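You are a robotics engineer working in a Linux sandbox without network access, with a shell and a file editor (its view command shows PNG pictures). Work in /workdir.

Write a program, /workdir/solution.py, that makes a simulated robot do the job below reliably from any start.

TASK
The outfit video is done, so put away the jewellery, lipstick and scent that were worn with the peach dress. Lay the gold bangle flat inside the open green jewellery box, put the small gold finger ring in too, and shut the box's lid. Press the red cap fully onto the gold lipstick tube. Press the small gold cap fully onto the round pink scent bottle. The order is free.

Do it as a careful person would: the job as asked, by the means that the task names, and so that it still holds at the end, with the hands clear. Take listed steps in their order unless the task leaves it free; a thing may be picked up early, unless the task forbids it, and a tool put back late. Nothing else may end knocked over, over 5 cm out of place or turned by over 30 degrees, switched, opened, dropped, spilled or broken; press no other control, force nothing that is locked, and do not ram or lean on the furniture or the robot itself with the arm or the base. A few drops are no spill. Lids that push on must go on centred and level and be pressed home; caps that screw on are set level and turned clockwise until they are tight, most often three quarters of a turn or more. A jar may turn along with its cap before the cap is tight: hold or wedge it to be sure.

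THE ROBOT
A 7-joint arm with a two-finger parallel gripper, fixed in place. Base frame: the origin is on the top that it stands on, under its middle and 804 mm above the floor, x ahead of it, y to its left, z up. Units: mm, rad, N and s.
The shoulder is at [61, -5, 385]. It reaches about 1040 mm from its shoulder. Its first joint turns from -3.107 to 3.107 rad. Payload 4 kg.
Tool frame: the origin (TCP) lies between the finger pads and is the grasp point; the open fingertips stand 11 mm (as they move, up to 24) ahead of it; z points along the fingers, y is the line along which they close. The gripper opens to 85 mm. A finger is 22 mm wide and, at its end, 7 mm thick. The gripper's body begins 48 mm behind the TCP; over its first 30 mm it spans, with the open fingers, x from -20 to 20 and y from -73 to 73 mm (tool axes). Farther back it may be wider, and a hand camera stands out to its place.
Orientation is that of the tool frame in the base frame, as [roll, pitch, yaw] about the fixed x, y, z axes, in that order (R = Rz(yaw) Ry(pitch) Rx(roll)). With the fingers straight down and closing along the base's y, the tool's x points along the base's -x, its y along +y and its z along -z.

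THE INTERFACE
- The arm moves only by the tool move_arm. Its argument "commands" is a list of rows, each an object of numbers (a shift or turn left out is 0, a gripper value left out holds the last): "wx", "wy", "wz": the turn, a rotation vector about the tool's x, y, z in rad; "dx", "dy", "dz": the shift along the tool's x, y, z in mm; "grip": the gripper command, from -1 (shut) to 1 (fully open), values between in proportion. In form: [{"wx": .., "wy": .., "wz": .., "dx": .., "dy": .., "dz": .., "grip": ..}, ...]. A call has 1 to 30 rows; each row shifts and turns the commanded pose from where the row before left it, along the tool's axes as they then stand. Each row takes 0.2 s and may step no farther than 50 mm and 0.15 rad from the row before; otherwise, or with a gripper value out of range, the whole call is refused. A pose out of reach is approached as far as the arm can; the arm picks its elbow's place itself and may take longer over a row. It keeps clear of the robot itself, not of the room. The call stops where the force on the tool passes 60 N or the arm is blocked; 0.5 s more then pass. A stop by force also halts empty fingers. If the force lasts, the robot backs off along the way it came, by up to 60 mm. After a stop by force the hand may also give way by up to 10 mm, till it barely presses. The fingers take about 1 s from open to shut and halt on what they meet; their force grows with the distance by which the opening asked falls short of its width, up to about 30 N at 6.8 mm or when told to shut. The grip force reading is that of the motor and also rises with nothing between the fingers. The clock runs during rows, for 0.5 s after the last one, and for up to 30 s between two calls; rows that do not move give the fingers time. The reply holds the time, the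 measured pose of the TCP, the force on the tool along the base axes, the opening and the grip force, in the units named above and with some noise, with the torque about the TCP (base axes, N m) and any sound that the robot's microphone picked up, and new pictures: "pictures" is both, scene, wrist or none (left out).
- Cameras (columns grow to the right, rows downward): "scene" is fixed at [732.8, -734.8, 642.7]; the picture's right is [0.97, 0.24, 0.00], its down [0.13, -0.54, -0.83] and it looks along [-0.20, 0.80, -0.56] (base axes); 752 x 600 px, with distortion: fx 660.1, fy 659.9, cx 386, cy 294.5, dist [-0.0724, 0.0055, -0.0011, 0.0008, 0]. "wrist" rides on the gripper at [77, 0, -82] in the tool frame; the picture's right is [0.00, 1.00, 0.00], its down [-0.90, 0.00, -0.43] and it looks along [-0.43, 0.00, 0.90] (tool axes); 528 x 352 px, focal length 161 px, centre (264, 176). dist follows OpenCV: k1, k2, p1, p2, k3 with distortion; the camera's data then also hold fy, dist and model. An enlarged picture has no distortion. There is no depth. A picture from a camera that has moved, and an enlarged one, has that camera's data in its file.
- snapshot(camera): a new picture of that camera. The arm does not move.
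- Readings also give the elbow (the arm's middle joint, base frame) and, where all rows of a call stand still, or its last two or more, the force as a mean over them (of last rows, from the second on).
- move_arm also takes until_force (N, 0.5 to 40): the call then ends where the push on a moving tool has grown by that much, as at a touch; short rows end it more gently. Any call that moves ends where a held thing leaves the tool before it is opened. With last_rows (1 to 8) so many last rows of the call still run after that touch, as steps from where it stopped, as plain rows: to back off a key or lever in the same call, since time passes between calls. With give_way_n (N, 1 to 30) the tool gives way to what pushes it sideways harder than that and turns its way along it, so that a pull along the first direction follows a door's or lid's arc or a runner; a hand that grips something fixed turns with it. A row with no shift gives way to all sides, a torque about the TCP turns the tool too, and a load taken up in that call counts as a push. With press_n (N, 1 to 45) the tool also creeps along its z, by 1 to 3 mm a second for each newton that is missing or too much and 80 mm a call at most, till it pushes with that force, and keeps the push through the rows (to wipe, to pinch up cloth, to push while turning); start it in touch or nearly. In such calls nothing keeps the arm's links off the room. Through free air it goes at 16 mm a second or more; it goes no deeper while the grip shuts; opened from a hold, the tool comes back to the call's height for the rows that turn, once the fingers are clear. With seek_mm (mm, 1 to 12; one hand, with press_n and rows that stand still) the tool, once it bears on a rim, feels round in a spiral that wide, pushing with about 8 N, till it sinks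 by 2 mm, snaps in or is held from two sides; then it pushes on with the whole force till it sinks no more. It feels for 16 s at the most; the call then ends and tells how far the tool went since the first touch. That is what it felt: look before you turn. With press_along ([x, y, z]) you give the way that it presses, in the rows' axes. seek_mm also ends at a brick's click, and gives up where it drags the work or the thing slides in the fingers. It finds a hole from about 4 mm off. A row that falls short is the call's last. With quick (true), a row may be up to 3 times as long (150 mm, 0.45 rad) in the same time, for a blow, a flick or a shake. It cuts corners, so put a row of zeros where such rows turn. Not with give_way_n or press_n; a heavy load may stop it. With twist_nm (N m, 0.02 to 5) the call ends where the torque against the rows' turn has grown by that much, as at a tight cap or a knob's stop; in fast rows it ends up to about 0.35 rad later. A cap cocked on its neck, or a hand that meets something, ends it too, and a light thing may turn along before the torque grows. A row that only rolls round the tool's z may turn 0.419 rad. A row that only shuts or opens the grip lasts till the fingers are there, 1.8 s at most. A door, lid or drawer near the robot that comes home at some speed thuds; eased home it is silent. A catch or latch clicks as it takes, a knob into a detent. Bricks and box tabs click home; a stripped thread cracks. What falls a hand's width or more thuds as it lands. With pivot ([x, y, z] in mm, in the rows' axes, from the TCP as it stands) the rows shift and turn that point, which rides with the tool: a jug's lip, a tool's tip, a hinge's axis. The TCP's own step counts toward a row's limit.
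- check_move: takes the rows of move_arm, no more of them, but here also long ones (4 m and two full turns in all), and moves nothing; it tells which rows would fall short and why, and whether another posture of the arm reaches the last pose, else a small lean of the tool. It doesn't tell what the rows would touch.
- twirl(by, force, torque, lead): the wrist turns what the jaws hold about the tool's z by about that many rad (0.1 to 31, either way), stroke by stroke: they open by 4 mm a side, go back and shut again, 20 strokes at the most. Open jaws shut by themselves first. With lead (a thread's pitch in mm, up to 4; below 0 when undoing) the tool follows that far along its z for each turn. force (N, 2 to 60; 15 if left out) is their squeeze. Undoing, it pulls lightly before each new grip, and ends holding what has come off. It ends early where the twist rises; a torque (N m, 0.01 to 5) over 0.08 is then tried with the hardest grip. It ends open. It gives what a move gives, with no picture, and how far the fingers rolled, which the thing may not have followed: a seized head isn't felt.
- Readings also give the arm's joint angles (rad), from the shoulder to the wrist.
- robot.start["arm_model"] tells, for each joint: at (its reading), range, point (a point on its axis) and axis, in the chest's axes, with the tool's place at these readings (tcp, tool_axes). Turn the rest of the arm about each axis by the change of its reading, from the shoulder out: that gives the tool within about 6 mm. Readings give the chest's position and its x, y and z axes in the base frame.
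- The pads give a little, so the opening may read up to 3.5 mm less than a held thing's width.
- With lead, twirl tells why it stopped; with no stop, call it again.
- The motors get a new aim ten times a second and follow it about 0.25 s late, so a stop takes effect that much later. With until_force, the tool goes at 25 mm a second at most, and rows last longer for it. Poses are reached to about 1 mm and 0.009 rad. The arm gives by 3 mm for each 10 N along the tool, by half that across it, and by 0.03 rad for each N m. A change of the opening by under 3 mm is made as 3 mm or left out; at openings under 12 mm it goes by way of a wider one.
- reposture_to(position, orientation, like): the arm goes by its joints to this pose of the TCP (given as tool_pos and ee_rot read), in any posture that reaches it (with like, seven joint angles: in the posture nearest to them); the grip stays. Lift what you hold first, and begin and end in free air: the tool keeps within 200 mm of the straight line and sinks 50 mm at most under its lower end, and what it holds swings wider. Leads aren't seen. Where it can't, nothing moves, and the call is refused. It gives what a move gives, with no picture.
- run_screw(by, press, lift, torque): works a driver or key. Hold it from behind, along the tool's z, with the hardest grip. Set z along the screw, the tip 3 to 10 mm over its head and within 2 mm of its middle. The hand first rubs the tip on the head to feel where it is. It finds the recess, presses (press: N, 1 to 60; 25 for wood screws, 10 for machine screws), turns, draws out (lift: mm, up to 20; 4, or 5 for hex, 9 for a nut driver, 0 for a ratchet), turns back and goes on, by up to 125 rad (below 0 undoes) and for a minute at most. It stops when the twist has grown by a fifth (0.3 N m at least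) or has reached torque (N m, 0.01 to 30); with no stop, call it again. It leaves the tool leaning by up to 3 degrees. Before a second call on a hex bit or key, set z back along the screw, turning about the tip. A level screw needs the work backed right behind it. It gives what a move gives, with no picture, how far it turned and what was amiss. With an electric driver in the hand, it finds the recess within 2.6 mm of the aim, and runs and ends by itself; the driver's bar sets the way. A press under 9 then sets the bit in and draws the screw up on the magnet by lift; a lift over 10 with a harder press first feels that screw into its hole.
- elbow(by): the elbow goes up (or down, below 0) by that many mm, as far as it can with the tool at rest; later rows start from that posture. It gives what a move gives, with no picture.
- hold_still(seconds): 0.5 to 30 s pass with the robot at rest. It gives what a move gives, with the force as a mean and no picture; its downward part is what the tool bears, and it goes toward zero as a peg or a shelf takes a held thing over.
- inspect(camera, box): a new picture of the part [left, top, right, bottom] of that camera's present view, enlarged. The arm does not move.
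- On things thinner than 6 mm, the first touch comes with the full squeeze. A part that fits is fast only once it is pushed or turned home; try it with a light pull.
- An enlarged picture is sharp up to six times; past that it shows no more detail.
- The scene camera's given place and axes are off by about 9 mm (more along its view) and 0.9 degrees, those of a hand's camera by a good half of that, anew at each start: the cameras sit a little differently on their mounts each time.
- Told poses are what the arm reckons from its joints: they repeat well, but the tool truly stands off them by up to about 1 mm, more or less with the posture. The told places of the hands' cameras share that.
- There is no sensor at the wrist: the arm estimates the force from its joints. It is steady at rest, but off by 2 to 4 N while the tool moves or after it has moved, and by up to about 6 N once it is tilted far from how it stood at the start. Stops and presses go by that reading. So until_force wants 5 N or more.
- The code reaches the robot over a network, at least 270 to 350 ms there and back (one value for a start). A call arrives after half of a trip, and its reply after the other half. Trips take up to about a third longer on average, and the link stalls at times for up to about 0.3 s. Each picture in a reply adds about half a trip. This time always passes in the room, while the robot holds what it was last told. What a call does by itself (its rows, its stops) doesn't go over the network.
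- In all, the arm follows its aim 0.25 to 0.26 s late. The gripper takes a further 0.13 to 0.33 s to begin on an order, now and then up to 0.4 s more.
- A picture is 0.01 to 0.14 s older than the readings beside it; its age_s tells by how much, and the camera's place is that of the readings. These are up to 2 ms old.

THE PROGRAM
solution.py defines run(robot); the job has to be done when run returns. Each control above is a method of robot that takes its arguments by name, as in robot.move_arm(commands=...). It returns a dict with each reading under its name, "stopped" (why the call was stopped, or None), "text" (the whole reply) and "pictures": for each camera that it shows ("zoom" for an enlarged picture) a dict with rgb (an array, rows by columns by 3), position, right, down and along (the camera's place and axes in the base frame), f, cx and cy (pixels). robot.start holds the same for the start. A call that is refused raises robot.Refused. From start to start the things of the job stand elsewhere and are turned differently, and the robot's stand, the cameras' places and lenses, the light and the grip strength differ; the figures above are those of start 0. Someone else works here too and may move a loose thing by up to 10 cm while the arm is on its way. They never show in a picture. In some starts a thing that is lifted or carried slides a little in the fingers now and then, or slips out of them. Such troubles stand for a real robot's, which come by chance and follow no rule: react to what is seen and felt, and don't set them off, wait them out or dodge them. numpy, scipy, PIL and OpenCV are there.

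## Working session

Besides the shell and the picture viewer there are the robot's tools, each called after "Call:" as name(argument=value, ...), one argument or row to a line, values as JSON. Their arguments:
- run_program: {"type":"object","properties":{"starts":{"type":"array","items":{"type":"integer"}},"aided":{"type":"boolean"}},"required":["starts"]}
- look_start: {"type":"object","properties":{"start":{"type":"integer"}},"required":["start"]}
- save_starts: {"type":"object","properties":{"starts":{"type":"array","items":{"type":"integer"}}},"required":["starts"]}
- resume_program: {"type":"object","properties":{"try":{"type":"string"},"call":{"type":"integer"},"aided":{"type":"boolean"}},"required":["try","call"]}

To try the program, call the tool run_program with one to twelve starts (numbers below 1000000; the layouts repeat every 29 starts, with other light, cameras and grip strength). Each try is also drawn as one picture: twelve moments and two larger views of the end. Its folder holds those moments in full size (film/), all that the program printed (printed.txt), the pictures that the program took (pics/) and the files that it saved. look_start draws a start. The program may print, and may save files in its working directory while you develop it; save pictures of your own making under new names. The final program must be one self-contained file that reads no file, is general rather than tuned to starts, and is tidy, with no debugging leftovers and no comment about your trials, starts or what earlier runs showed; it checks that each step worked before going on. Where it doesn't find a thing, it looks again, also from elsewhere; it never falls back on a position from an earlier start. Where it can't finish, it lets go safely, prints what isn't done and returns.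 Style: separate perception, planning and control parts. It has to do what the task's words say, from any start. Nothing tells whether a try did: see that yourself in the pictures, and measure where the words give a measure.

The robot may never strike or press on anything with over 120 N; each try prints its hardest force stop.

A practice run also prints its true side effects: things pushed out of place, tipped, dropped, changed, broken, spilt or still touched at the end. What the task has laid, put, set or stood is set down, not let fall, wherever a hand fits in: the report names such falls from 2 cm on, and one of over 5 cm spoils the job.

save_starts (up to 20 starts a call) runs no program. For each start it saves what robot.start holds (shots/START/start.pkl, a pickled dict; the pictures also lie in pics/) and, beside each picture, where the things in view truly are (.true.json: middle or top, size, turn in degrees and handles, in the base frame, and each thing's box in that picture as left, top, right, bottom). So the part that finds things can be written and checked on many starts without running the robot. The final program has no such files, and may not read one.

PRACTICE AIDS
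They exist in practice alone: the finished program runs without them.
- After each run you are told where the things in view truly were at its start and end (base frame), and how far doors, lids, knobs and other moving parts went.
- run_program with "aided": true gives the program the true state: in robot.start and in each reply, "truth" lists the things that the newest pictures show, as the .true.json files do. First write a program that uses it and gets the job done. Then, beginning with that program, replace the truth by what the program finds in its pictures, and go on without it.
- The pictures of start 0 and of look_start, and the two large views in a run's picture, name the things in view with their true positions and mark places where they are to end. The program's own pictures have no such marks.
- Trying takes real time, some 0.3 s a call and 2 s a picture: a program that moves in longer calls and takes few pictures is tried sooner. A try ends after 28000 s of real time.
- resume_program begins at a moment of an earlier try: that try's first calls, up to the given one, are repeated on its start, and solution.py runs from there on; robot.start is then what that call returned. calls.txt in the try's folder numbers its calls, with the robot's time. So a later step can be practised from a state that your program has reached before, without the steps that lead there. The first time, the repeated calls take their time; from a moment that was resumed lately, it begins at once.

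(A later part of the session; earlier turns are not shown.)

```bash
cd /workdir; cat src/a_head.py src/b_shapes.py src/c_vision.py
```

```text
"""Put the bangle and the ring into the jewellery box, shut it, and cap the lipstick and the scent.

Parts: shapes and geometry, perception, planning, control, and the job that ties them together.
Units are mm, rad and N; places are in the base frame unless a name says otherwise.
"""
import copy
import itertools
from contextlib import suppress
from dataclasses import dataclass, replace
from functools import cached_property, lru_cache

import cv2
import numpy as np
from scipy.optimize import least_squares
from scipy.spatial import cKDTree
from scipy.spatial.transform import Rotation

UP = np.array([0.0, 0.0, 1.0])


class Setback(Exception):
    """A step did not work out; the job looks again and retries."""


# ======================================================================================
# Geometry, and the shapes of the things and of the hand
# ======================================================================================

def turn(vector):
    return Rotation.from_rotvec(vector).as_matrix()


def angle_between(a, b):
    """The size of the turn from one orientation to another."""
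    return Rotation.from_matrix(a.T @ b).magnitude()


def wrap(angle):
    return (angle + np.pi) % (2 * np.pi) - np.pi


def bearing(angle):
    return np.array([np.cos(angle), np.sin(angle), 0.0])


def flat_distance(a, b):
    return float(np.hypot(a[0] - b[0], a[1] - b[1]))


@dataclass(frozen=True)
class Pose:
    """A place and an orientation, whose columns are the axes."""
    p: np.ndarray
    R: np.ndarray

    def apply(self, points):
        return np.asarray(points) @ self.R.T + self.p

    def local(self, points):
        return (np.asarray(points) - self.p) @ self.R

    def shifted(self, by):
        return Pose(self.p + by, self.R)

    def inverse(self):
        return Pose(-self.R.T @ self.p, self.R.T)

    def __matmul__(self, other):
        return Pose(self.apply(other.p), self.R @ other.R)


ORIGIN = Pose(np.zeros(3), np.eye(3))


def level(place, yaw=0.0):
    return Pose(np.asarray(place, float), turn(UP * yaw))


def tool_pose(reading):
    return Pose(np.array(reading["tool_pos"], float), Rotation.from_euler("xyz", reading["ee_rot"]).as_matrix())


def lathe(*profile):
    """Points of a round solid about z, from its (radius, height) pairs."""
    circle = np.array([bearing(a) for a in np.linspace(0, 2 * np.pi, 40, endpoint=False)])
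    return np.vstack([circle * radius + UP * height for radius, height in profile])


def block(low, high, bevel=0.0):
    """Corner points of a block with bevelled edges."""
    corners = np.array(list(itertools.product(*zip(low, high))), float)
    inward = np.sign(corners.mean(0) - corners) * bevel
    return np.vstack([corners + inward * (1 - axis) for axis in np.eye(3)])


def hoop(radius, wire, pieces=16):
    """Convex pieces of a hoop that lies on z = 0."""
    around = np.linspace(0, 2 * np.pi, 12, endpoint=False)
    cuts = [np.outer(radius + wire * np.cos(around), bearing(a)) + np.outer(wire + wire * np.sin(around), UP)
            for a in np.linspace(0, 2 * np.pi, pieces + 1)]
    return [np.vstack(pair) for pair in zip(cuts, cuts[1:])]


BOX_HALF = np.array([54.0, 79.2])
BOX_INNER_HALF = np.array([46.0, 70.0])
BOX_HEIGHT = 50.0
BOX_FLOOR = 6.0
HINGE = np.array([55.0, 0.0, 51.0])
LID_FRONT = -62.5
LID_TOP = 59.5
LID_OPEN = np.radians(100)
KNOB = np.array([-40.0, 0.0, LID_TOP])
KNOB_WIDTH = 14
PAD_HALF = 11.0

BANGLE, RING, BOX = "bangle", "ring", "jewellery box"
LIPSTICK, RED_CAP, BOTTLE, GOLD_CAP = "lipstick", "red cap", "scent bottle", "gold cap"
HOOPS = (BANGLE, RING)


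@dataclass(frozen=True)
class Socket:
    """Where a cap goes: the thing that takes it, and heights on that thing."""
    base: str
    rim: float            # where the cap's mouth meets the part that guides it
    home: float           # where the mouth is once the cap is on


SOCKETS = {RED_CAP: Socket(LIPSTICK, 45.5, 28.5), GOLD_CAP: Socket(BOTTLE, 67.5, 56.0)}

# Each thing as convex, coloured parts; its origin is the middle of its foot.
SHAPES = {
    BOX: [("green", block([*-BOX_HALF, 0], [*BOX_HALF, BOX_HEIGHT], 1.5)),
          ("green", block([LID_FRONT, -BOX_HALF[1], HINGE[2]], [*BOX_HALF, LID_TOP], 1.5)),
          ("gold", lathe((4.5, 0), (6.9, 11), (6.3, 13), (4.4, 14)) + KNOB)],
    BOTTLE: [("pink", lathe((21, 4), (23, 10), (22, 44), (19, 52))),
             ("gold", lathe((7.1, 55.1), (7.1, 66.4)))],
    LIPSTICK: [("gold", lathe((9.3, 0), (9.3, 27.9))),
               ("gold", lathe((7.5, 27.9), (7.5, 44.8))),
               ("red", lathe((5.8, 44.8), (5.8, 57.8), (0.5, 61.6)))],
    RED_CAP: [("red", lathe((9.6, 0), (9.6, 38.7), (9.1, 39.2)))],
    BANGLE: [("gold", piece) for piece in hoop(32.6, 2.8, 16)],
    GOLD_CAP: [("gold", lathe((10.5, 0), (10.5, 20.0), (10.0, 20.5)))],
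    RING: [("gold", piece) for piece in hoop(10.5, 1.9, 12)],
}


@dataclass(frozen=True)
class Thing:
    """A thing of the job at a pose. `lid` is the opening angle of the box."""
    name: str
    pose: Pose
    lid: float = LID_OPEN

    @cached_property
    def height(self):
        return max(points[:, 2].max() for _, points in SHAPES[self.name])

    @cached_property
    def radius(self):
        return max(np.hypot(points[:, 0], points[:, 1]).max() for _, points in SHAPES[self.name])

    @property
    def axis(self):
        return self.pose.R[:, 2]

    @property
    def middle(self):
        return self.pose.apply(UP * self.height / 2)

    @property
    def lid_pose(self):
        """Takes points of the shut lid to where they are now."""
        swing = turn([0, self.lid, 0])
        return self.pose @ Pose(HINGE - swing @ HINGE, swing)

    def parts(self):
        frames = [self.pose] * len(SHAPES[self.name])
        if self.name == BOX:
            frames[1:] = [self.lid_pose] * 2
        return [(colour, frame.apply(points)) for frame, (colour, points) in zip(frames, SHAPES[self.name])]

    def blocks(self):
        """Blocks that hold the thing, as (frame, low corner, high corner); the box's leave its inside free."""
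        shapes = [points for _, points in SHAPES[self.name]]
        if self.name != BOX:
            frames = [level(np.zeros(3), np.arctan2(*points.mean(0)[1::-1])) for points in shapes]
            shapes = [frame.local(points) for frame, points in zip(frames, shapes)]
            return [(self.pose @ frame, points.min(0), points.max(0)) for frame, points in zip(frames, shapes)]
        (x, y), (inner_x, inner_y), z = BOX_HALF + 1, BOX_INNER_HALF, BOX_HEIGHT
        walls = [((-x, -y, 0), (-inner_x, y, z)), ((inner_x, -y, 0), (x, y, z)),
                 ((-x, -y, 0), (x, -inner_y, z)), ((-x, inner_y, 0), (x, y, z))]
        lid = [(self.lid_pose, points.min(0), points.max(0)) for points in shapes[1:]]
        return [(self.pose, *np.array(pair)) for pair in walls] + lid

    def landmark(self):
        """Points of the part that places the thing best in a picture."""
        return next(points for colour, points in self.parts() if colour != "pink")

    def screens(self):
        """Convex point sets with which the thing may hide others."""
        if self.name == BOX:
            return [frame.apply(block(low, high)) for frame, low, high in self.blocks()]
        return [points for _, points in self.parts()]

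    def points(self):
        return np.vstack([points for _, points in self.parts()])

    def nudged(self, by):
        """The thing shifted by[:3], turned about its middle by[3:6], and its lid swung by[6]."""
        swing = turn(by[3:6])
        pose = Pose(self.middle + by[:3] + swing @ (self.pose.p - self.middle), swing @ self.pose.R)
        return Thing(self.name, pose, self.lid + by[6])

    def shifted(self, by):
        return replace(self, pose=self.pose.shifted(by))



def fingertip(opening):
    """How far the fingertips stand ahead of the TCP."""
    return float(np.interp(opening, [0, 15, 25, 40, 60, 85], [23.9, 24.0, 23.8, 22.4, 18.8, 11.0]))


def surface(low, high, step):
    """Points on the faces of a block."""
    axes = [np.linspace(a, b, int(np.ceil((b - a) / step)) + 1) for a, b in zip(low, high)]
    grid = np.array(list(itertools.product(*axes)))
    return grid[np.any(np.isclose(grid, low) | np.isclose(grid, high), axis=1)]


@lru_cache(maxsize=None)
def hand_points(opening):
    """Points on the hand, in the tool frame."""
    tip, pad, knuckle = fingertip(opening), opening / 2, 63 + opening / 9
    finger = np.array([(11, pad, tip - 38), (11, pad, tip), (11, pad + 7.5, tip), (11, pad + 7.5, tip - 6),
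                       (11, pad + 14, tip - 9), (11, pad + 20, tip - 33), (14, pad + 32, tip - 45),
                       (20, knuckle, -56), (20, knuckle, -92)])
    edge = np.vstack([np.linspace(a, b, int(np.linalg.norm(b - a) / 6) + 2) for a, b in zip(finger, finger[1:])])
    fingers = [edge * [x, y, 1] for x in (-1, 0, 1) for y in (-1, 1)]
    body = lathe((22, -45), (30, -62), (39, -75), (39, -100), (42, -120), (49, -140), (49, -165), (49, -200))[::2]
    fittings = [surface((64, -18, -120), (108, 18, -74), 13), surface((30, -50, -167), (82, 50, -132), 20),
                surface((-60, -20, -123), (-38, 20, -85), 14)]
    return np.vstack([*fingers, body, *fittings])


def hand_screens(opening):
    """The two halves of the hand that stand in its camera's view, as convex point sets in the tool frame."""
    points = hand_points(opening)
    points = points[points[:, 2] > -70] * [1.1, 1, 1] + UP
    return [points[points[:, 1] * side >= 0] for side in (-1, 1)]


# ======================================================================================
# Perception
# ======================================================================================

# How far a colour's tint has to drop across an outline for that to count as an edge.
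EDGE_CONTRAST = {"gold": 0.13, "red": 0.2, "pink": 0.2, "green": 0.12}


class View:
    """A picture without distortion, and the camera that took it."""

    def __init__(self, rgb, pose, f, centre):
        self.rgb, self.pose, self.f, self.centre = rgb, pose, f, np.asarray(centre, float)

    @classmethod
    def of(cls, picture):
        rgb, f, cx, cy = picture["rgb"], picture["f"], picture["cx"], picture["cy"]
        if "dist" in picture:
            lens = np.array([[f, 0, cx], [0, picture.get("fy", f), cy], [0, 0, 1]])
            ideal = np.array([[f, 0, cx], [0, f, cy], [0, 0, 1]])
            rgb = cv2.undistort(rgb, lens, np.asarray(picture["dist"], float), None, ideal)
        axes = Rotation.from_matrix(np.column_stack([picture["right"], picture["down"], picture["along"]]))
        return cls(rgb, Pose(np.asarray(picture["position"], float), axes.as_matrix()), f, (cx - 0.5, cy - 0.5))

    @classmethod
    def joined(cls, tiles):
        """One view from equally enlarged parts of a camera's picture."""
        centre = np.max([tile.centre for tile in tiles], axis=0)
        corners = [np.round(centre - tile.centre).astype(int) for tile in tiles]
        width, height = np.max(corners, axis=0) + tiles[0].size
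        rgb = np.zeros((height, width, 3), np.uint8)
        for tile, (left, top) in zip(tiles, corners):
            rgb[top:top + tile.size[1], left:left + tile.size[0]] = tile.rgb
        return cls(rgb, tiles[0].pose, tiles[0].f, centre)

    @property
    def size(self):
        return np.array(self.rgb.shape[1::-1])

    def placed(self, pose):
        """The same picture with the camera's pose given in another frame."""
        view = copy.copy(self)
        view.pose = pose
        return view

    def project(self, points):
        local = self.pose.local(points)
        return self.centre + self.f * local[..., :2] / np.maximum(local[..., 2:], 1e-3)

    def depth(self, point):
        return self.pose.local(point)[2]

    def contains(self, pixels, margin=0):
        return np.all((pixels >= margin) & (pixels <= self.size - 1 - margin), axis=-1)

    def at_height(self, pixel, z):
        """Where the ray of a pixel comes down to a height; None if it does not."""
        ray = self.pose.R @ np.append((np.asarray(pixel) - self.centre) / self.f, 1)
        if ray[2] > -0.1 or z > self.pose.p[2]:
            return None
        return self.pose.p + ray * (z - self.pose.p[2]) / ray[2]

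    @cached_property
    def tints(self):
        """For each colour a map that grows with likeness to it, whatever the brightness."""
        light = np.log(cv2.GaussianBlur(self.rgb.astype(np.float32), (0, 0), 0.7) + 12)
        warm, yellow = light[..., 0] - light[..., 1], light[..., 1] - light[..., 2]
        return {"gold": yellow, "red": warm, "pink": warm - yellow, "green": -warm}

    @cached_property
    def colours(self):
        """For each colour a map from 0 to 1 of how surely a pixel has it."""
        def ramp(values, low, high):
            return np.clip((values - low) / (high - low), 0, 1)

        def around(values):
            small = cv2.resize(values, None, fx=1 / 8, fy=1 / 8, interpolation=cv2.INTER_AREA)
            small = cv2.medianBlur(np.clip(small * 100 + 100, 0, 255).astype(np.uint8), 25)
            return (cv2.resize(small, tuple(self.size)).astype(np.float32) - 100) / 100

        warm, yellow, pink = self.tints["red"], self.tints["gold"], self.tints["pink"]
        return {"gold": ramp(yellow - around(yellow), 0.08, 0.26) * ramp(yellow, 0.25, 0.45) * ramp(-pink, -0.05, 0.15),
                "red": ramp(warm, 0.55, 0.8) * ramp(pink, 0.3, 0.6),
                "pink": ramp(pink, 0.25, 0.45) * ramp(-yellow, -0.2, -0.05) * ramp(warm, 0.2, 0.35),
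                "green": ramp(-warm, -0.04, 0.08)}


def paint(view, thing, corner, size):
    """Masks, by colour, of the visible parts of a thing in a window of the view."""
    parts = sorted(thing.parts(), key=lambda part: -np.linalg.norm(part[1].mean(0) - view.pose.p))
    masks = {colour: np.zeros(size[::-1], np.uint8) for colour, _ in parts}
    for colour, points in parts:
        hull = cv2.convexHull(np.round((view.project(points) - corner) * 16).astype(np.int32))
        for name, mask in masks.items():
            cv2.fillConvexPoly(mask, hull, 255 * (name == colour), cv2.LINE_8, 4)
    return {colour: mask > 0 for colour, mask in masks.items()}


def stencil(view, thing):
    """Weights, by colour, that sum a colour inside a thing's outline less that around it; and their corner."""
    pixels = view.project(thing.points())
    extent = np.ptp(pixels, axis=0)
    if extent.max() < 6 or extent.max() > view.size.max():
        return None, None
    rim = int(np.clip(0.12 * extent.min(), 2, 12))
    corner = np.floor(pixels.min(0)).astype(int) - rim - 1
    masks = paint(view, thing, corner, tuple(np.ceil(extent).astype(int) + 2 * rim + 3))
    whole = np.any(list(masks.values()), axis=0)
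    near = cv2.distanceTransform((~whole).astype(np.uint8), cv2.DIST_L2, 3)
    band = (near > 1) & (near <= rim + 1)
    shares = {colour: np.sqrt(mask.sum()) for colour, mask in masks.items() if mask.any()}
    weights = {colour: (masks[colour] / masks[colour].sum() - band / band.sum()) * share / sum(shares.values())
               for colour, share in shares.items()}
    return {colour: weight.astype(np.float32) for colour, weight in weights.items()}, corner


def window(image, corner, size):
    """A part of an image, with zeros where it lies outside."""
    shift = np.float32([[1, 0, -corner[0]], [0, 1, -corner[1]]])
    return cv2.warpAffine(image, shift, (int(size[0]), int(size[1])), flags=cv2.INTER_NEAREST)


def match(view, colours, thing, reach):
    """Slide a thing level by up to `reach` pixels to where it fits the colours best: (score, thing)."""
    weights, corner = stencil(view, thing)
    if weights is None:
        return 0.0, thing
    size = np.array(next(iter(weights.values())).shape[::-1]) + 2 * reach
    scores = sum(cv2.matchTemplate(window(colours[colour], corner - reach, size), weight, cv2.TM_CCORR)
                 for colour, weight in weights.items())
    _, score, _, best = cv2.minMaxLoc(scores)
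    middle = view.at_height(view.project(thing.middle) + best - reach, thing.middle[2])
    return (0.0, thing) if middle is None else (score, thing.shifted(middle - thing.middle))


def detect(view, colours, guesses, allowed, keep=3):
    """The best places, as (score, thing), for a thing that stands in one of the guessed attitudes."""
    cell = 32
    main = colours[SHAPES[guesses[0].name][0][0]]
    mass = cv2.boxFilter(main, -1, (2 * cell, 2 * cell), normalize=False)
    found = []
    for pixel in itertools.product(*(range(cell, side + cell, 2 * cell) for side in view.size)):
        pixel = np.minimum(pixel, view.size - 1)
        if mass[pixel[1], pixel[0]] < 10:
            continue
        for guess in guesses:
            middle = view.at_height(pixel, guess.middle[2])
            if middle is not None and allowed(middle, 2 * cell * view.depth(middle) / view.f):
                score, thing = match(view, colours, guess.shifted(middle - guess.middle), cell + 4)
                if score > 0.15:
                    found.append((score, thing))
    found = [match(view, colours, thing, 8) for _, thing in sorted(found, key=lambda hit: -hit[0])[:8 * keep]]
    best = []
    for score, thing in sorted(found, key=lambda hit: -hit[0]):
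        if allowed(thing.middle, 0) and all(flat_distance(thing.middle, other.middle) > thing.radius for _, other in best):
            best.append((score, thing))
    return best[:keep]


@dataclass
class Outline:
    """Points on the predicted outline of a thing, and the edges that the picture shows near them."""
    ends: np.ndarray      # pairs of indices into the thing's points
    along: np.ndarray     # how far each outline point lies from the first to the second
    normals: np.ndarray
    edges: np.ndarray
    seen: np.ndarray      # whether an edge was found
    trust: np.ndarray

    def misfit(self, pixels):
        points = pixels[self.ends[:, 0]] * (1 - self.along[:, None]) + pixels[self.ends[:, 1]] * self.along[:, None]
        return np.sum((points - self.edges) * self.normals, axis=1)


def find_edges(tint, points, normals, reach, contrast):
    """Along each normal, where the tint drops most clearly near the point: (offsets, found)."""
    offsets = np.arange(-reach - 3, reach + 3.01, 0.5)
    grid = (points[:, None] + offsets[None, :, None] * normals[:, None]).astype(np.float32)
    profile = cv2.remap(tint, grid[..., 0], grid[..., 1], cv2.INTER_LINEAR, borderMode=cv2.BORDER_REPLICATE)
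    drop = profile[:, :-10] - profile[:, 10:]
    slope = profile[:, 3:-7] - profile[:, 7:-3]
    offsets = offsets[5:-5]
    merit = np.minimum(slope, 2 * contrast) + 0.3 * slope
    merit *= (1 - 0.5 * (offsets / (reach + 1)) ** 2) * (drop > contrast)
    peaks = (slope[:, 1:-1] >= slope[:, :-2]) & (slope[:, 1:-1] > slope[:, 2:])
    merit = merit[:, 1:-1] * peaks
    rows, best = np.arange(len(points)), merit.argmax(1) + 1
    before, at, after = (slope[rows, best + k] for k in (-1, 0, 1))
    shift = (before - after) / np.minimum(before - 2 * at + after, -1e-6) / 2
    return offsets[best] + 0.5 * np.clip(shift, -1, 1), merit.max(1) > 0.4 * contrast


def trace(view, thing, reach, screens):
    """The Outline of a thing, left out where its own parts or the `screens` (convex point sets) hide it."""
    parts = thing.parts()
    starts = np.cumsum([0] + [len(points) for _, points in parts])
    parts += [(None, points) for points in screens if view.pose.local(points)[:, 2].min() > 5]
    pixels = [view.project(points) for _, points in parts]
    ranges = [np.linalg.norm(points.mean(0) - view.pose.p) for _, points in parts]
    hulls = [cv2.convexHull(p.astype(np.float32), returnPoints=False)[:, 0] for p in pixels]
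    sides = []
    for p, hull in zip(pixels, hulls):
        step = p[np.roll(hull, -1)] - p[hull]
        length = np.maximum(np.linalg.norm(step, axis=1), 1e-9)
        sides.append((p[hull], step, length, step[:, ::-1] * [1, -1] / length[:, None]))
    pieces = []
    for k, (colour, _) in enumerate(parts[:len(starts) - 1]):
        first, step, length, normal = sides[k]
        total = np.append(0, np.cumsum(length))
        marks = np.arange(1.0, total[-1], max(2.5, total[-1] / 300))
        side = np.searchsorted(total, marks) - 1
        along = (marks - total[side]) / length[side]
        points = first[side] + step[side] * along[:, None]
        shown = view.contains(points, 3)
        for j, (other, _) in enumerate(parts):
            if j != k and (other == colour or ranges[j] < ranges[k]):
                beyond = points + 1.5 * normal[side]
                shown &= np.max(beyond @ sides[j][3].T - np.sum(sides[j][0] * sides[j][3], axis=1), axis=1) > 0.3
        if shown.any():
            side, along, points = side[shown], along[shown], points[shown]
            offsets, seen = find_edges(view.tints[colour], points, normal[side], reach, EDGE_CONTRAST[colour])
            ends = np.column_stack([hulls[k][side], np.roll(hulls[k], -1)[side]]) + starts[k]
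            # Glass has no crisp outline: its colour tells the bottle, but only the neck places it.
            trust = np.full(len(seen), 0.002 if colour == "pink" else 0.2)
            pieces.append((ends, along, normal[side], points + offsets[:, None] * normal[side], seen, trust))
    return Outline(*map(np.concatenate, zip(*pieces))) if pieces else None


@dataclass
class Fit:
    thing: Thing
    support: float        # the share of the outline that lies on an edge, in the view where that is least


def fit(views, thing, freedom, slack, screens=()):
    """Move a thing until its outline lies on the edges of the views.

    `freedom` is how far it may be off in each value of Thing.nudged (0 holds that value), and `slack` how
    far its outline may be off at first.
    """
    spread = np.pad(np.array(freedom, float), (0, 7 - len(freedom)))
    units = np.diag(spread)[spread > 0]
    scales = [view.f / max(view.depth(thing.middle), 20) for view in views]

    def misfits(values):
        points = thing.nudged(values @ units).points()
        return [outline.misfit(view.project(points)) for view, outline in zip(views, outlines)]

    values = np.zeros(len(units))
    for reach in [*np.geomspace(slack, 0.4, 6), 0.4]:
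        reaches = [max(2.5, reach * scale) for scale in scales]
        outlines = [trace(view, thing.nudged(values @ units), pixels, screens) for view, pixels in zip(views, reaches)]
        if not all(outline and outline.seen.any() for outline in outlines):
            return Fit(thing, 0.0)
        seen = np.concatenate([outline.seen for outline in outlines])
        widths = np.repeat(reaches, [len(outline.seen) for outline in outlines]) / 3
        trust = np.concatenate([outline.trust for outline in outlines])[seen]
        for _ in range(3):
            errors, *probes = [(np.concatenate(misfits(values + step)) / widths)[seen]
                               for step in [0, *1e-3 * np.eye(len(values))]]
            slopes = (np.column_stack(probes) - errors[:, None]) / 1e-3
            weights = trust / (1 + errors ** 2)
            normal = slopes.T @ (slopes * weights[:, None]) + np.eye(len(values))
            values = values - np.linalg.solve(normal, slopes.T @ (weights * errors) + values)
    support = min(np.average(outline.seen & (np.abs(errors) < max(1.5, 0.7 * scale)), weights=outline.trust)
                  for outline, errors, scale in zip(outlines, misfits(values), scales))
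    return Fit(thing.nudged(values @ units), float(support))
```

```bash
cd /workdir; cat src/d_cameras.py src/f_control.py; cat dev/debug.py dev/build.sh dev/brief.sh
```

```text
def guesses_for(name, z, lids=(LID_OPEN,)):
    """The attitudes in which a thing may stand on a surface at height z."""
    if name == BOX:
        return [Thing(name, level(UP * z, yaw), lid) for yaw in np.radians(np.arange(0, 360, 15)) for lid in lids]
    return [Thing(name, level(UP * z))]


def fallen_guesses(name, z, box):
    """The attitudes in which a thing may have come to rest after a fall; `box` is the box, if near."""
    def resting(R, height):
        thing = Thing(name, Pose(np.zeros(3), R))
        return thing.shifted(UP * (height - thing.points()[:, 2].min()))

    if name in SOCKETS:
        attitudes = [np.eye(3)] + [turn(bearing(yaw) * np.pi / 2) for yaw in np.radians(np.arange(0, 180, 15))]
        return [resting(R, z + height) for R in attitudes for height in ((0, LID_TOP) if box else (0,))]
    guesses = [resting(np.eye(3), z + height) for height in (0, BOX_FLOOR, 16, 27, 38, BOX_HEIGHT)]
    if box:
        guesses += [resting(turn(box.pose.R @ bearing(side) * lean), z + BOX_FLOOR / 2)
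                    for side in np.radians((0, 90, 180, 270)) for lean in (0.65, 1.0)]
    return guesses


def within_reach(point, margin=0.0):
    """Whether a place lies on the part of the table that the arm works on."""
    distance = flat_distance(point, SHOULDER)
    slack = margin / max(distance, 1.0)
    return 140 - margin < distance < 1090 + margin and -0.9 - slack < azimuth(point) < 2.15 + slack


def unexplained(view, others):
    """The view's colour maps without what the other things account for."""
    colours = {colour: likeness.copy() for colour, likeness in view.colours.items()}
    for other in others:
        if view.pose.local(other.points())[:, 2].min() > 20:
            spread = 2 * int(np.ceil(4 * view.f / view.depth(other.middle))) + 1
            for colour, mask in paint(view, other, np.zeros(2), tuple(view.size)).items():
                colours[colour][cv2.dilate(mask.astype(np.uint8), np.ones((spread, spread))) > 0] = 0
    return colours


def candidates(view, guesses, others, allowed=within_reach):
    """Where a thing may be in a view, the likeliest place first."""
    return [thing for score, thing in detect(view, unexplained(view, others), guesses, allowed) if score > 0.3]


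def survey(view, z):
    """For each thing its candidates in one view; each thing's best accounts for its colours."""
    found = {}
    for name in SHAPES:
        found[name] = candidates(view, guesses_for(name, z), [things[0] for things in found.values() if things])
    return found


def screens_of(things):
    """Point sets of the box's walls and lid, which may hide other things."""
    return [screen for thing in things if thing.name == BOX for screen in thing.screens()]


def shown_share(view, screens, points):
    """The share of the points that a view would show past the screens."""
    hulls = [cv2.convexHull(view.project(screen).astype(np.float32)) for screen in screens]
    return np.mean([view.contains(pixel) and all(cv2.pointPolygonTest(hull, pixel.tolist(), False) < 0 for hull in hulls)
                    for pixel in view.project(points)])


def rate(views, thing, others, slack, height_slack, tilt_slack=0.0):
    """The thing fitted to the views near where it is thought to be, and a merit that is over 0 if it is there."""
    view = views[-1]
    reach = int(slack * view.f / view.depth(thing.middle)) + 1
    score, matched = match(view, unexplained(view, others), thing, reach)
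    if thing.name == BOX:
        result = fit(views, matched, (8, 8, height_slack, 0, 0, 0.1, 0.1), 10)
        return min(result.support - 0.4, score - 0.25), result.thing
    freedom = (4, 4, height_slack, tilt_slack, tilt_slack, 0.2 * (abs(thing.axis[2]) < 0.95))
    result = fit(views, matched if score > 0.25 else thing, freedom, 3, screens_of(others))
    return min(3 * (result.support - 0.5), result.support + score - 0.85), result.thing


def confirm(views, thing, others, slack, height_slack):
    """The thing fitted to the views; None if they do not show it near where it is thought to be."""
    merit, fitted = rate(views, thing, others, slack, height_slack)
    return fitted if merit > 0 else None


def is_unmoved(view, thing, screens, tolerance):
    """Whether what the view shows of a thing past the screens lies where it should."""
    result = fit([view], thing, (2, 2, 0.5, 0, 0, 0.02 * (thing.name == BOX)), 1.5 * tolerance, screens)
    return result.support > (0.3 if thing.name == BOX else 0.45) and flat_distance(result.thing.middle, thing.middle) < tolerance


def hollowness(view, cap, height):
    """How much darker the end of a cap at that height is in its middle than at its rim, and how squarely it is seen."""
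    def brightness(*radii):
        pixels = view.project(cap.pose.apply(lathe(*((radius, height) for radius in radii))))[None].astype(np.float32)
        return np.median(cv2.remap(view.rgb.max(axis=2), pixels[..., 0], pixels[..., 1], cv2.INTER_LINEAR))

    toward = view.pose.p - cap.middle
    facing = cap.axis @ toward / np.linalg.norm(toward) * (1 if height else -1)
    return 1 - brightness(3, 5, 6.5) / (max(brightness(cap.radius - 0.7), brightness(cap.radius - 1.2)) + 1.0), facing


def interpret(views, place, guesses, others):
    """How a fallen thing lies near a place, of all the guesses; None if none fits the views."""
    def rated(guess):
        middle = views[-1].at_height(views[-1].project(place), guess.middle[2])
        return rate(views, guess.shifted(middle - guess.middle), others, 12, *((3, 0.2) if guess.name in HOOPS else (0.5,)))

    merit, thing = max(map(rated, guesses), key=lambda pair: pair[0])
    if merit <= 0:
        return None
    if thing.name in HOOPS and thing.axis[2] > np.cos(0.14):
        thing = Thing(thing.name, level(thing.middle - UP * thing.height / 2))
    if thing.name in SOCKETS:
        (hollow, _), height = max(((hollowness(view, thing, height), height) for view in views for height in (0, thing.height)),
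                                  key=lambda pair: pair[0][1])
        if (hollow > 0.25) == (height > 0):
            thing = thing.nudged(np.concatenate([np.zeros(3), np.pi * thing.pose.R[:, 0], [0]]))
    return thing


def outline_shift(view, thing, other):
    """How far apart the outlines of a thing at two poses are, across the line of sight."""
    ways = np.array([bearing(angle)[:2] for angle in np.linspace(0, 2 * np.pi, 12, endpoint=False)])
    first, second = ((view.project(each.points()) @ ways.T).max(0) for each in (thing, other))
    return np.abs(first - second).max() * view.depth(thing.middle) / view.f


def clutter_in(view, z, known, hand):
    """Places on the table at which the view shows edges that neither the known things nor the hand explain."""
    scale = view.f / max(view.pose.p[2] - z, 50)
    light = np.log(cv2.GaussianBlur(view.rgb.astype(np.float32), (0, 0), max(1.0, 1.2 * scale)) + 12)
    slope = np.hypot(*np.gradient(light, axis=(0, 1))).max(axis=2) * scale
    explained = np.zeros(slope.shape, np.uint8)
    for thing in known:
        if view.pose.local(thing.points())[:, 2].min() > 20:
            for mask in paint(view, thing, np.zeros(2), tuple(view.size)).values():
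                explained[mask] = 1
    for point in hand[view.pose.local(hand)[:, 2] > 20]:
        cv2.circle(explained, tuple(np.round(view.project(point)).astype(int).tolist()), int(view.f * 5 / view.depth(point)), 1, -1)
    spread = 2 * int(7 * scale) + 1
    rows, columns = np.nonzero((slope > 0.035) & (cv2.dilate(explained, np.ones((spread, spread))) == 0))
    every = max(1, len(rows) // 1500)
    places = [view.at_height(pixel, z) for pixel in zip(columns[::every], rows[::every])]
    return np.array([place[:2] for place in places if place is not None]).reshape(-1, 2)


def solve_mount(sightings, point):
    """From (view, pixel) pairs of one point: how the camera sits off its told pose, the point, the misses."""
    spread = np.array([30, 30, 10, 5, 5, 8, 0.01, 0.01, 0.01])

    def unpack(values):
        shift, place, twist = np.split(values * spread, 3)
        return Pose(place, turn(twist)), point + shift

    def misses(values):
        mount, moved = unpack(values)
        return np.array([(view.placed(view.pose @ mount).project(moved) - pixel) * view.depth(point) / view.f
                         for view, pixel in sightings])

    values = np.zeros(9)
    for tolerance in (2.0, 0.3):
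        values = least_squares(lambda v: np.append(misses(v) / tolerance, v), values, loss="cauchy").x
    return *unpack(values), np.linalg.norm(misses(values), axis=1)


class Cameras:
    """Takes pictures and hands them on as Views, with the hand camera's measured mount allowed for."""

    def __init__(self, robot):
        self.robot = robot
        self.whole = {name: View.of(picture) for name, picture in robot.start["pictures"].items()}
        self.told_seat = tool_pose(robot.start).inverse() @ self.whole["wrist"].pose
        self.mount = ORIGIN

    @property
    def seat(self):
        """The hand camera's pose in the tool frame."""
        return self.told_seat @ self.mount

    def prospect(self, tool):
        """The hand camera's whole field of view with the tool at a pose, for planning."""
        return self.whole["wrist"].placed(tool @ self.seat)

    def enlarged(self, camera, corner, size):
        box = [int(value) for value in (*corner, *(corner + size))]
        view = View.of(self.robot.inspect(camera=camera, box=box)["pictures"]["zoom"])
        return view.placed(view.pose @ self.mount) if camera == "wrist" else view

    def overview(self, camera):
        """All that a camera sees, in finer detail than its plain picture."""
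        whole = self.whole[camera].size
        part = np.round(whole * 0.55).astype(int)
        corners = itertools.product(*((0, rest) for rest in whole - part))
        return View.joined([self.enlarged(camera, np.array(corner), part) for corner in corners])

    def close_up(self, tool, point, radius):
        """The hand camera's view of a ball about a point, with the tool standing at `tool`."""
        whole = self.prospect(tool)
        share = np.clip(2.3 * whole.f * radius / max(whole.depth(point), 20) / whole.size[1], 1 / 6, 1)
        size = np.round(whole.size * share).astype(int)
        return self.enlarged("wrist", np.clip(np.round(whole.project(point) - size / 2), 0, whole.size - size), size)


# ======================================================================================
# Control
# ======================================================================================

TOUCH = 7.0               # the least push that the arm's force reading tells from its own errors
SEATING_PRESS = 12.0      # on a cap that has snapped
PRESS_LIMIT = 38.0


class Arm:
    """Moves the tool. Every move is reckoned from the pose last measured."""

    def __init__(self, robot):
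        self.robot = robot
        self.reading = robot.start

    @property
    def pose(self):
        return tool_pose(self.reading)

    @property
    def twist(self):
        """The hand's twist, counted past a half turn the way that the wrist is wound."""
        joints = self.reading["joint angles"]
        wound = joints[4] + joints[6]
        twist = twist_of(self.pose)
        return twist - 2 * np.pi * np.sign(twist) if abs(twist) > 2 and twist * wound < 0 else twist

    @property
    def opening(self):
        return self.reading["grip_width"]

    @property
    def push(self):
        """The force with which things push the tool up."""
        return self.reading["ft_force"][2]

    @property
    def sound(self):
        return str(self.reading.get("heard") or "")

    def follow(self, poses, step=45.0, **options):
        """Go through the poses in turn; tells why the arm stopped early, or None."""
        rows, last = [], self.pose
        for pose in poses:
            for point in between(last, pose, step):
                shift, swing = last.local(point.p), Rotation.from_matrix(last.R.T @ point.R).as_rotvec()
                rows.append(dict(zip(("dx", "dy", "dz", "wx", "wy", "wz"), map(float, (*shift, *swing)))))
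                last = point
        for first in range(0, len(rows), 30):
            self.reading = self.robot.move_arm(commands=rows[first:first + 30], **options)
            if self.reading["stopped"]:
                return self.reading["stopped"]
        return None

    def go(self, poses, step=45.0):
        """Go through poses in free air."""
        stopped = self.follow(poses, step)
        if not stopped and 3 < np.linalg.norm(self.pose.p - poses[-1].p) < 40:
            stopped = self.follow(poses[-1:], step)
        if stopped:
            raise Setback(f"the arm {stopped}")
        if np.linalg.norm(self.pose.p - poses[-1].p) > 12:
            raise Setback("the arm fell short")

    def rise(self, by):
        if by > 0.5:
            self.follow([self.pose.shifted(UP * by)], 20)

    def settle(self, goal, tolerance, tries=5):
        """Correct the tool's place until it is level with the goal to within the tolerance."""
        for _ in range(tries):
            if flat_distance(self.pose.p, goal.p) < tolerance and abs(self.pose.p[2] - goal.p[2]) < 1.2 \
                    and angle_between(self.pose.R, goal.R) < 0.012:
                break
            self.go([goal])

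    def feel(self, goal, step=5.0):
        """Go toward a pose until something is touched; tells whether it was."""
        return self.follow([goal], step, until_force=TOUCH) is not None

    def unwind(self):
        """Go high up and into the posture that the planning takes for granted: elbow up, wrist not flipped."""
        joints = self.reading["joint angles"]
        if abs(joints[2]) < 0.5 and abs(joints[4]) < 0.7 and joints[5] > 0:
            return
        self.follow([self.pose.shifted(UP * max(0, 340 - self.pose.p[2]))])
        angle = float(np.clip(azimuth(self.pose.p), -0.4, 1.3))
        with suppress(self.robot.Refused):
            self.reading = self.robot.reposture_to(position=table_place(EASY_DISTANCE, angle, 360).tolist(), orientation=[np.pi, 0.0, angle],
                                                   like=[angle, 0.45, 0.0, 1.45, 0.0, 1.25, 0.0])

    def grip(self, opening):
        self.reading = self.robot.move_arm(commands=[{"grip": float(np.clip(opening / 42.5 - 1, -1, 1))}])

    def step_down(self, line, depth):
        """Move the aim down by `depth`, and sideways back onto the upright line through a pose."""
        pose = self.pose
        shift = np.append(np.clip(line.p[:2] - pose.p[:2], -1.5, 1.5), -depth)
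        return self.follow([Pose(pose.p + shift, line.R)])

    def press(self, line, rim, home):
        """Push down along an upright line; `rim` and `home` are the tool's heights with the cap at those places.

        Tells how it ended: "home" at a snap, "rim" where the cap caught on the rim, or "stuck".
        """
        idle, outcome = self.push, "stuck"
        for _ in range(50):
            z, force = self.pose.p[2], self.push - idle
            if "snap" in self.sound:
                outcome = "home"
            if force > TOUCH and z > rim - 3:
                return "rim"
            if force > (SEATING_PRESS if outcome == "home" else PRESS_LIMIT) or z < home - 5:
                break
            if self.step_down(line, 1.6 if z > rim - 3 or z < home + 4 else 3.0):
                break
        self.rise(0.3 * max(0, self.push - idle - 3))
        return outcome



# ---------------- dev only ----------------
import time as _time, traceback as _tb, pickle as _pk
_T0=_time.process_time()
_STATE={'n':0,'truth':{}}
_TN={BANGLE:'bangle',RING:'ring',BOX:'jewellery box',LIPSTICK:'red lipstick',RED_CAP:'red lipstick cap',BOTTLE:'rose scent bottle',GOLD_CAP:'rose scent cap'}
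_LOG=open('log.txt','w')
def _log(*a): _LOG.write(' '.join(str(x) for x in a)+'\n'); _LOG.flush()
np.set_printoptions(precision=2,suppress=True,linewidth=200)
class _Spy:
    def __init__(s,r): s.r=r; s.start=r.start; s.Refused=r.Refused
    def __getattr__(s,k):
        f=getattr(s.r,k)
        def g(**kw):
            r=f(**kw); _STATE['n']+=1
            for t in r.get('truth') or []:
                if 'centre' in t and t['name'] in _TN.values():
                    o=_STATE['truth'].get(t['name'])
                    if o and not (_STATE.get('job') and _STATE['job'].held and _TN[_STATE['job'].held.name]==t['name']) and (np.linalg.norm(np.subtract(o[0]['centre'],t['centre']))>2.5 or abs(o[0].get('tilt',0)-t.get('tilt',0))>3): _log('   #%d TRUTH'%_STATE['n'],t['name'],o[0]['centre'],'(#%d)'%o[1],'->',t['centre'],'tilt',t.get('tilt'))
                    _STATE['truth'][t['name']]=(t,_STATE['n'])
            job=_STATE.get('job')
            if job and job.held and 'tool_pos' in r:
                e=_STATE['truth'].get(_TN[job.held.name])
                if e and e[1]==_STATE['n']:
                    rel=tool_pose(r).local(e[0]['centre']); o=_STATE.get('rel')
                    if o is None or o[0]!=len(job.vacated) or np.linalg.norm(rel-o[1])>1.8: _log('   #%d REL'%_STATE['n'],job.held.name,rel,'believed',job.load(ORIGIN).middle,'tilt',e[0].get('tilt'),'' if o is None or o[0]!=len(job.vacated) else 'SLID'); _STATE['rel']=(len(job.vacated),rel)
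            if k in('move_arm','elbow','reposture_to','hold_still'):
                c=kw.get('commands',[{}]); _log('   #%d'%_STATE['n'],'t',r['time'],'rows',len(c) if k=='move_arm' else k,'g=%.2f'%c[0]['grip'] if 'grip' in c[0] else '', 'F' if 'until_force' in kw else '',r['tool_pos'],r['ee_rot'],'f',r['ft_force'],'w',r['grip_width'],'q',np.round(r['joint angles'],1),r.get('heard') or '',(r['stopped'] or '')[:200])
            return r
        return g
def _err(t):
    e=_STATE['truth'].get(_TN[t.name])
    if not e or e[1]<_STATE['n']-1: return ''
    c=np.array(e[0]['centre']); m=t.pose.apply(UP*25) if t.name==BOX else t.middle
    return 'ERR %s tilt %s'%(m-c,e[0].get('tilt'))
def _overlay(view,t,tag,screens=()):
    im=view.rgb.copy(); o=trace(view,t,2.5,screens)
    if o:
        px=view.project(t.points()); pts=px[o.ends[:,0]]*(1-o.along[:,None])+px[o.ends[:,1]]*o.along[:,None]
        for p,s in zip(pts[::2],o.seen[::2]): cv2.circle(im,tuple(np.round(p*16).astype(int).tolist()),8,(0,255,0) if s else (0,0,255),-1,cv2.LINE_AA,4)
    cv2.imwrite('o%03d_%s.jpg'%(_STATE['n'],tag.replace(' ','')),im[:,:,::-1])
_fit=fit
def fit(views,thing,*a,**k):
    r=_fit(views,thing,*a,**k); inhand=np.linalg.norm(views[-1].pose.p)<130
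    _log('   #%d fit'%_STATE['n'],thing.name,len(views),'sup %.2f'%r.support,r.thing.pose.p,'moved',r.thing.middle-thing.middle,'rot',np.degrees(Rotation.from_matrix(r.thing.pose.R@thing.pose.R.T).as_rotvec()),'lid %.1f'%np.degrees(r.thing.lid) if thing.name==BOX else '','INHAND' if inhand else _err(r.thing))
    _overlay(views[-1],r.thing,thing.name,a[2] if len(a)>2 else ()); return r
_interpret=interpret
def interpret(views,*a):
    global fit
    f=fit; fit=_fit
    try: t=_interpret(views,*a)
    finally: fit=f
    _pk.dump(([(v.rgb,v.pose.p,v.pose.R,v.f,v.centre) for v in views],a[0],a[1][0].name,[(g.pose.p,g.pose.R) for g in a[1]],[(g.name,g.pose.p,g.pose.R,g.lid) for g in a[2]],_STATE['truth'].get(_TN[a[1][0].name])),open('i%03d.pkl'%_STATE['n'],'wb'))
    _log('   #%d interpret'%_STATE['n'],t and (t.middle,'axis',t.axis,_err(t)))
    if t: _overlay(views[-1],t,'i'+t.name)
    return t
_detect=detect
def detect(view,colours,guesses,*a,**k):
    r=_detect(view,colours,guesses,*a,**k); _log('   #%d detect'%_STATE['n'],guesses[0].name,[(round(s,2),t.middle.round().tolist()) for s,t in r]); return r
_sm=solve_mount
def solve_mount(*a):
    r=_sm(*a); _log('mount',r[0].p,np.degrees(Rotation.from_matrix(r[0].R).as_rotvec()),r[1],r[2]); return r
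def _wrap(cls,name):
    f=getattr(cls,name)
    def g(self,*a,**k):
        if isinstance(self,Job): _STATE['job']=self
        _log('>',name,*[x for x in a if isinstance(x,str)],'#%d cpu %.0f'%(_STATE['n'],_time.process_time()-_T0))
        try: r=f(self,*a,**k)
        except Setback as e: _log('<',name,'SETBACK',e); raise
        if isinstance(r,str): _log('<',name,r)
        return r
    setattr(cls,name,g)
for _n in ['locate','search','measure','calibrate','take','set_down','stow','shut_lid','cap','stand_up','put_back','put_on','seated','push_home','lay_again','sees_in_place','draw_out','bring']: _wrap(Job,_n)
_wrap(Arm,'press')
def _wrapf(name):
    f=globals()[name]
    def g(*a,**k):
        r=f(*a,**k); vs=(r or ()) if name=='plan_transfer' else (r[1] or ())
        for v in vs if len(a)<4 or name=='plan_transfer' else (): _log('   plan',name,v.pose.p,'twist %.2f tilt %.0f span %.0f'%(twist_of(v.pose),np.degrees(np.arccos(min(1,-v.pose.R[2,2]))),np.linalg.norm(wrist_of(v.pose)-SHOULDER)),'cost %.2f'%r[0] if name!='plan_transfer' else '')
        return r
    globals()[name]=g
_wrapf('plan_transfer'); _wrapf('plan_righting')
_run=run
def run(robot):
    try: _run(_Spy(robot))
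    except Exception: _log(_tb.format_exc()); print(_tb.format_exc()[-600:])
    _log('END #%d cpu %.0f'%(_STATE['n'],_time.process_time()-_T0))
#!/bin/bash
cd /workdir; cat src/[a-z]_*.py > solution.py; [ "$1" = final ] || cat dev/debug.py >> solution.py; python -m pyflakes solution.py 2>/dev/null; python -c "import ast;ast.parse(open('solution.py').read())"; wc -l solution.py
#!/bin/bash
# brief.sh RUN [from-pattern] : condensed log
awk -v p="${2:-^>}" '$0~p{f=1} f' /workdir/runs/$1/log.txt | grep -v -E "detect|> search|> sees_in|> locate|^< (bring|stow|cap|take|put_on) " | grep -E "^>|^<|rows [0-9]+ +F|g=|REL|TRUTH|stopped|fit |plan|interpret|mount|snap|thud|pop" | sed -e 's/q \[[^]]*\]//; s/; the commanded.*//; s/ cpu [0-9]*//; s/rot \[0. 0. 0.\]//; s/  */ /g' | cut -c1-165
```

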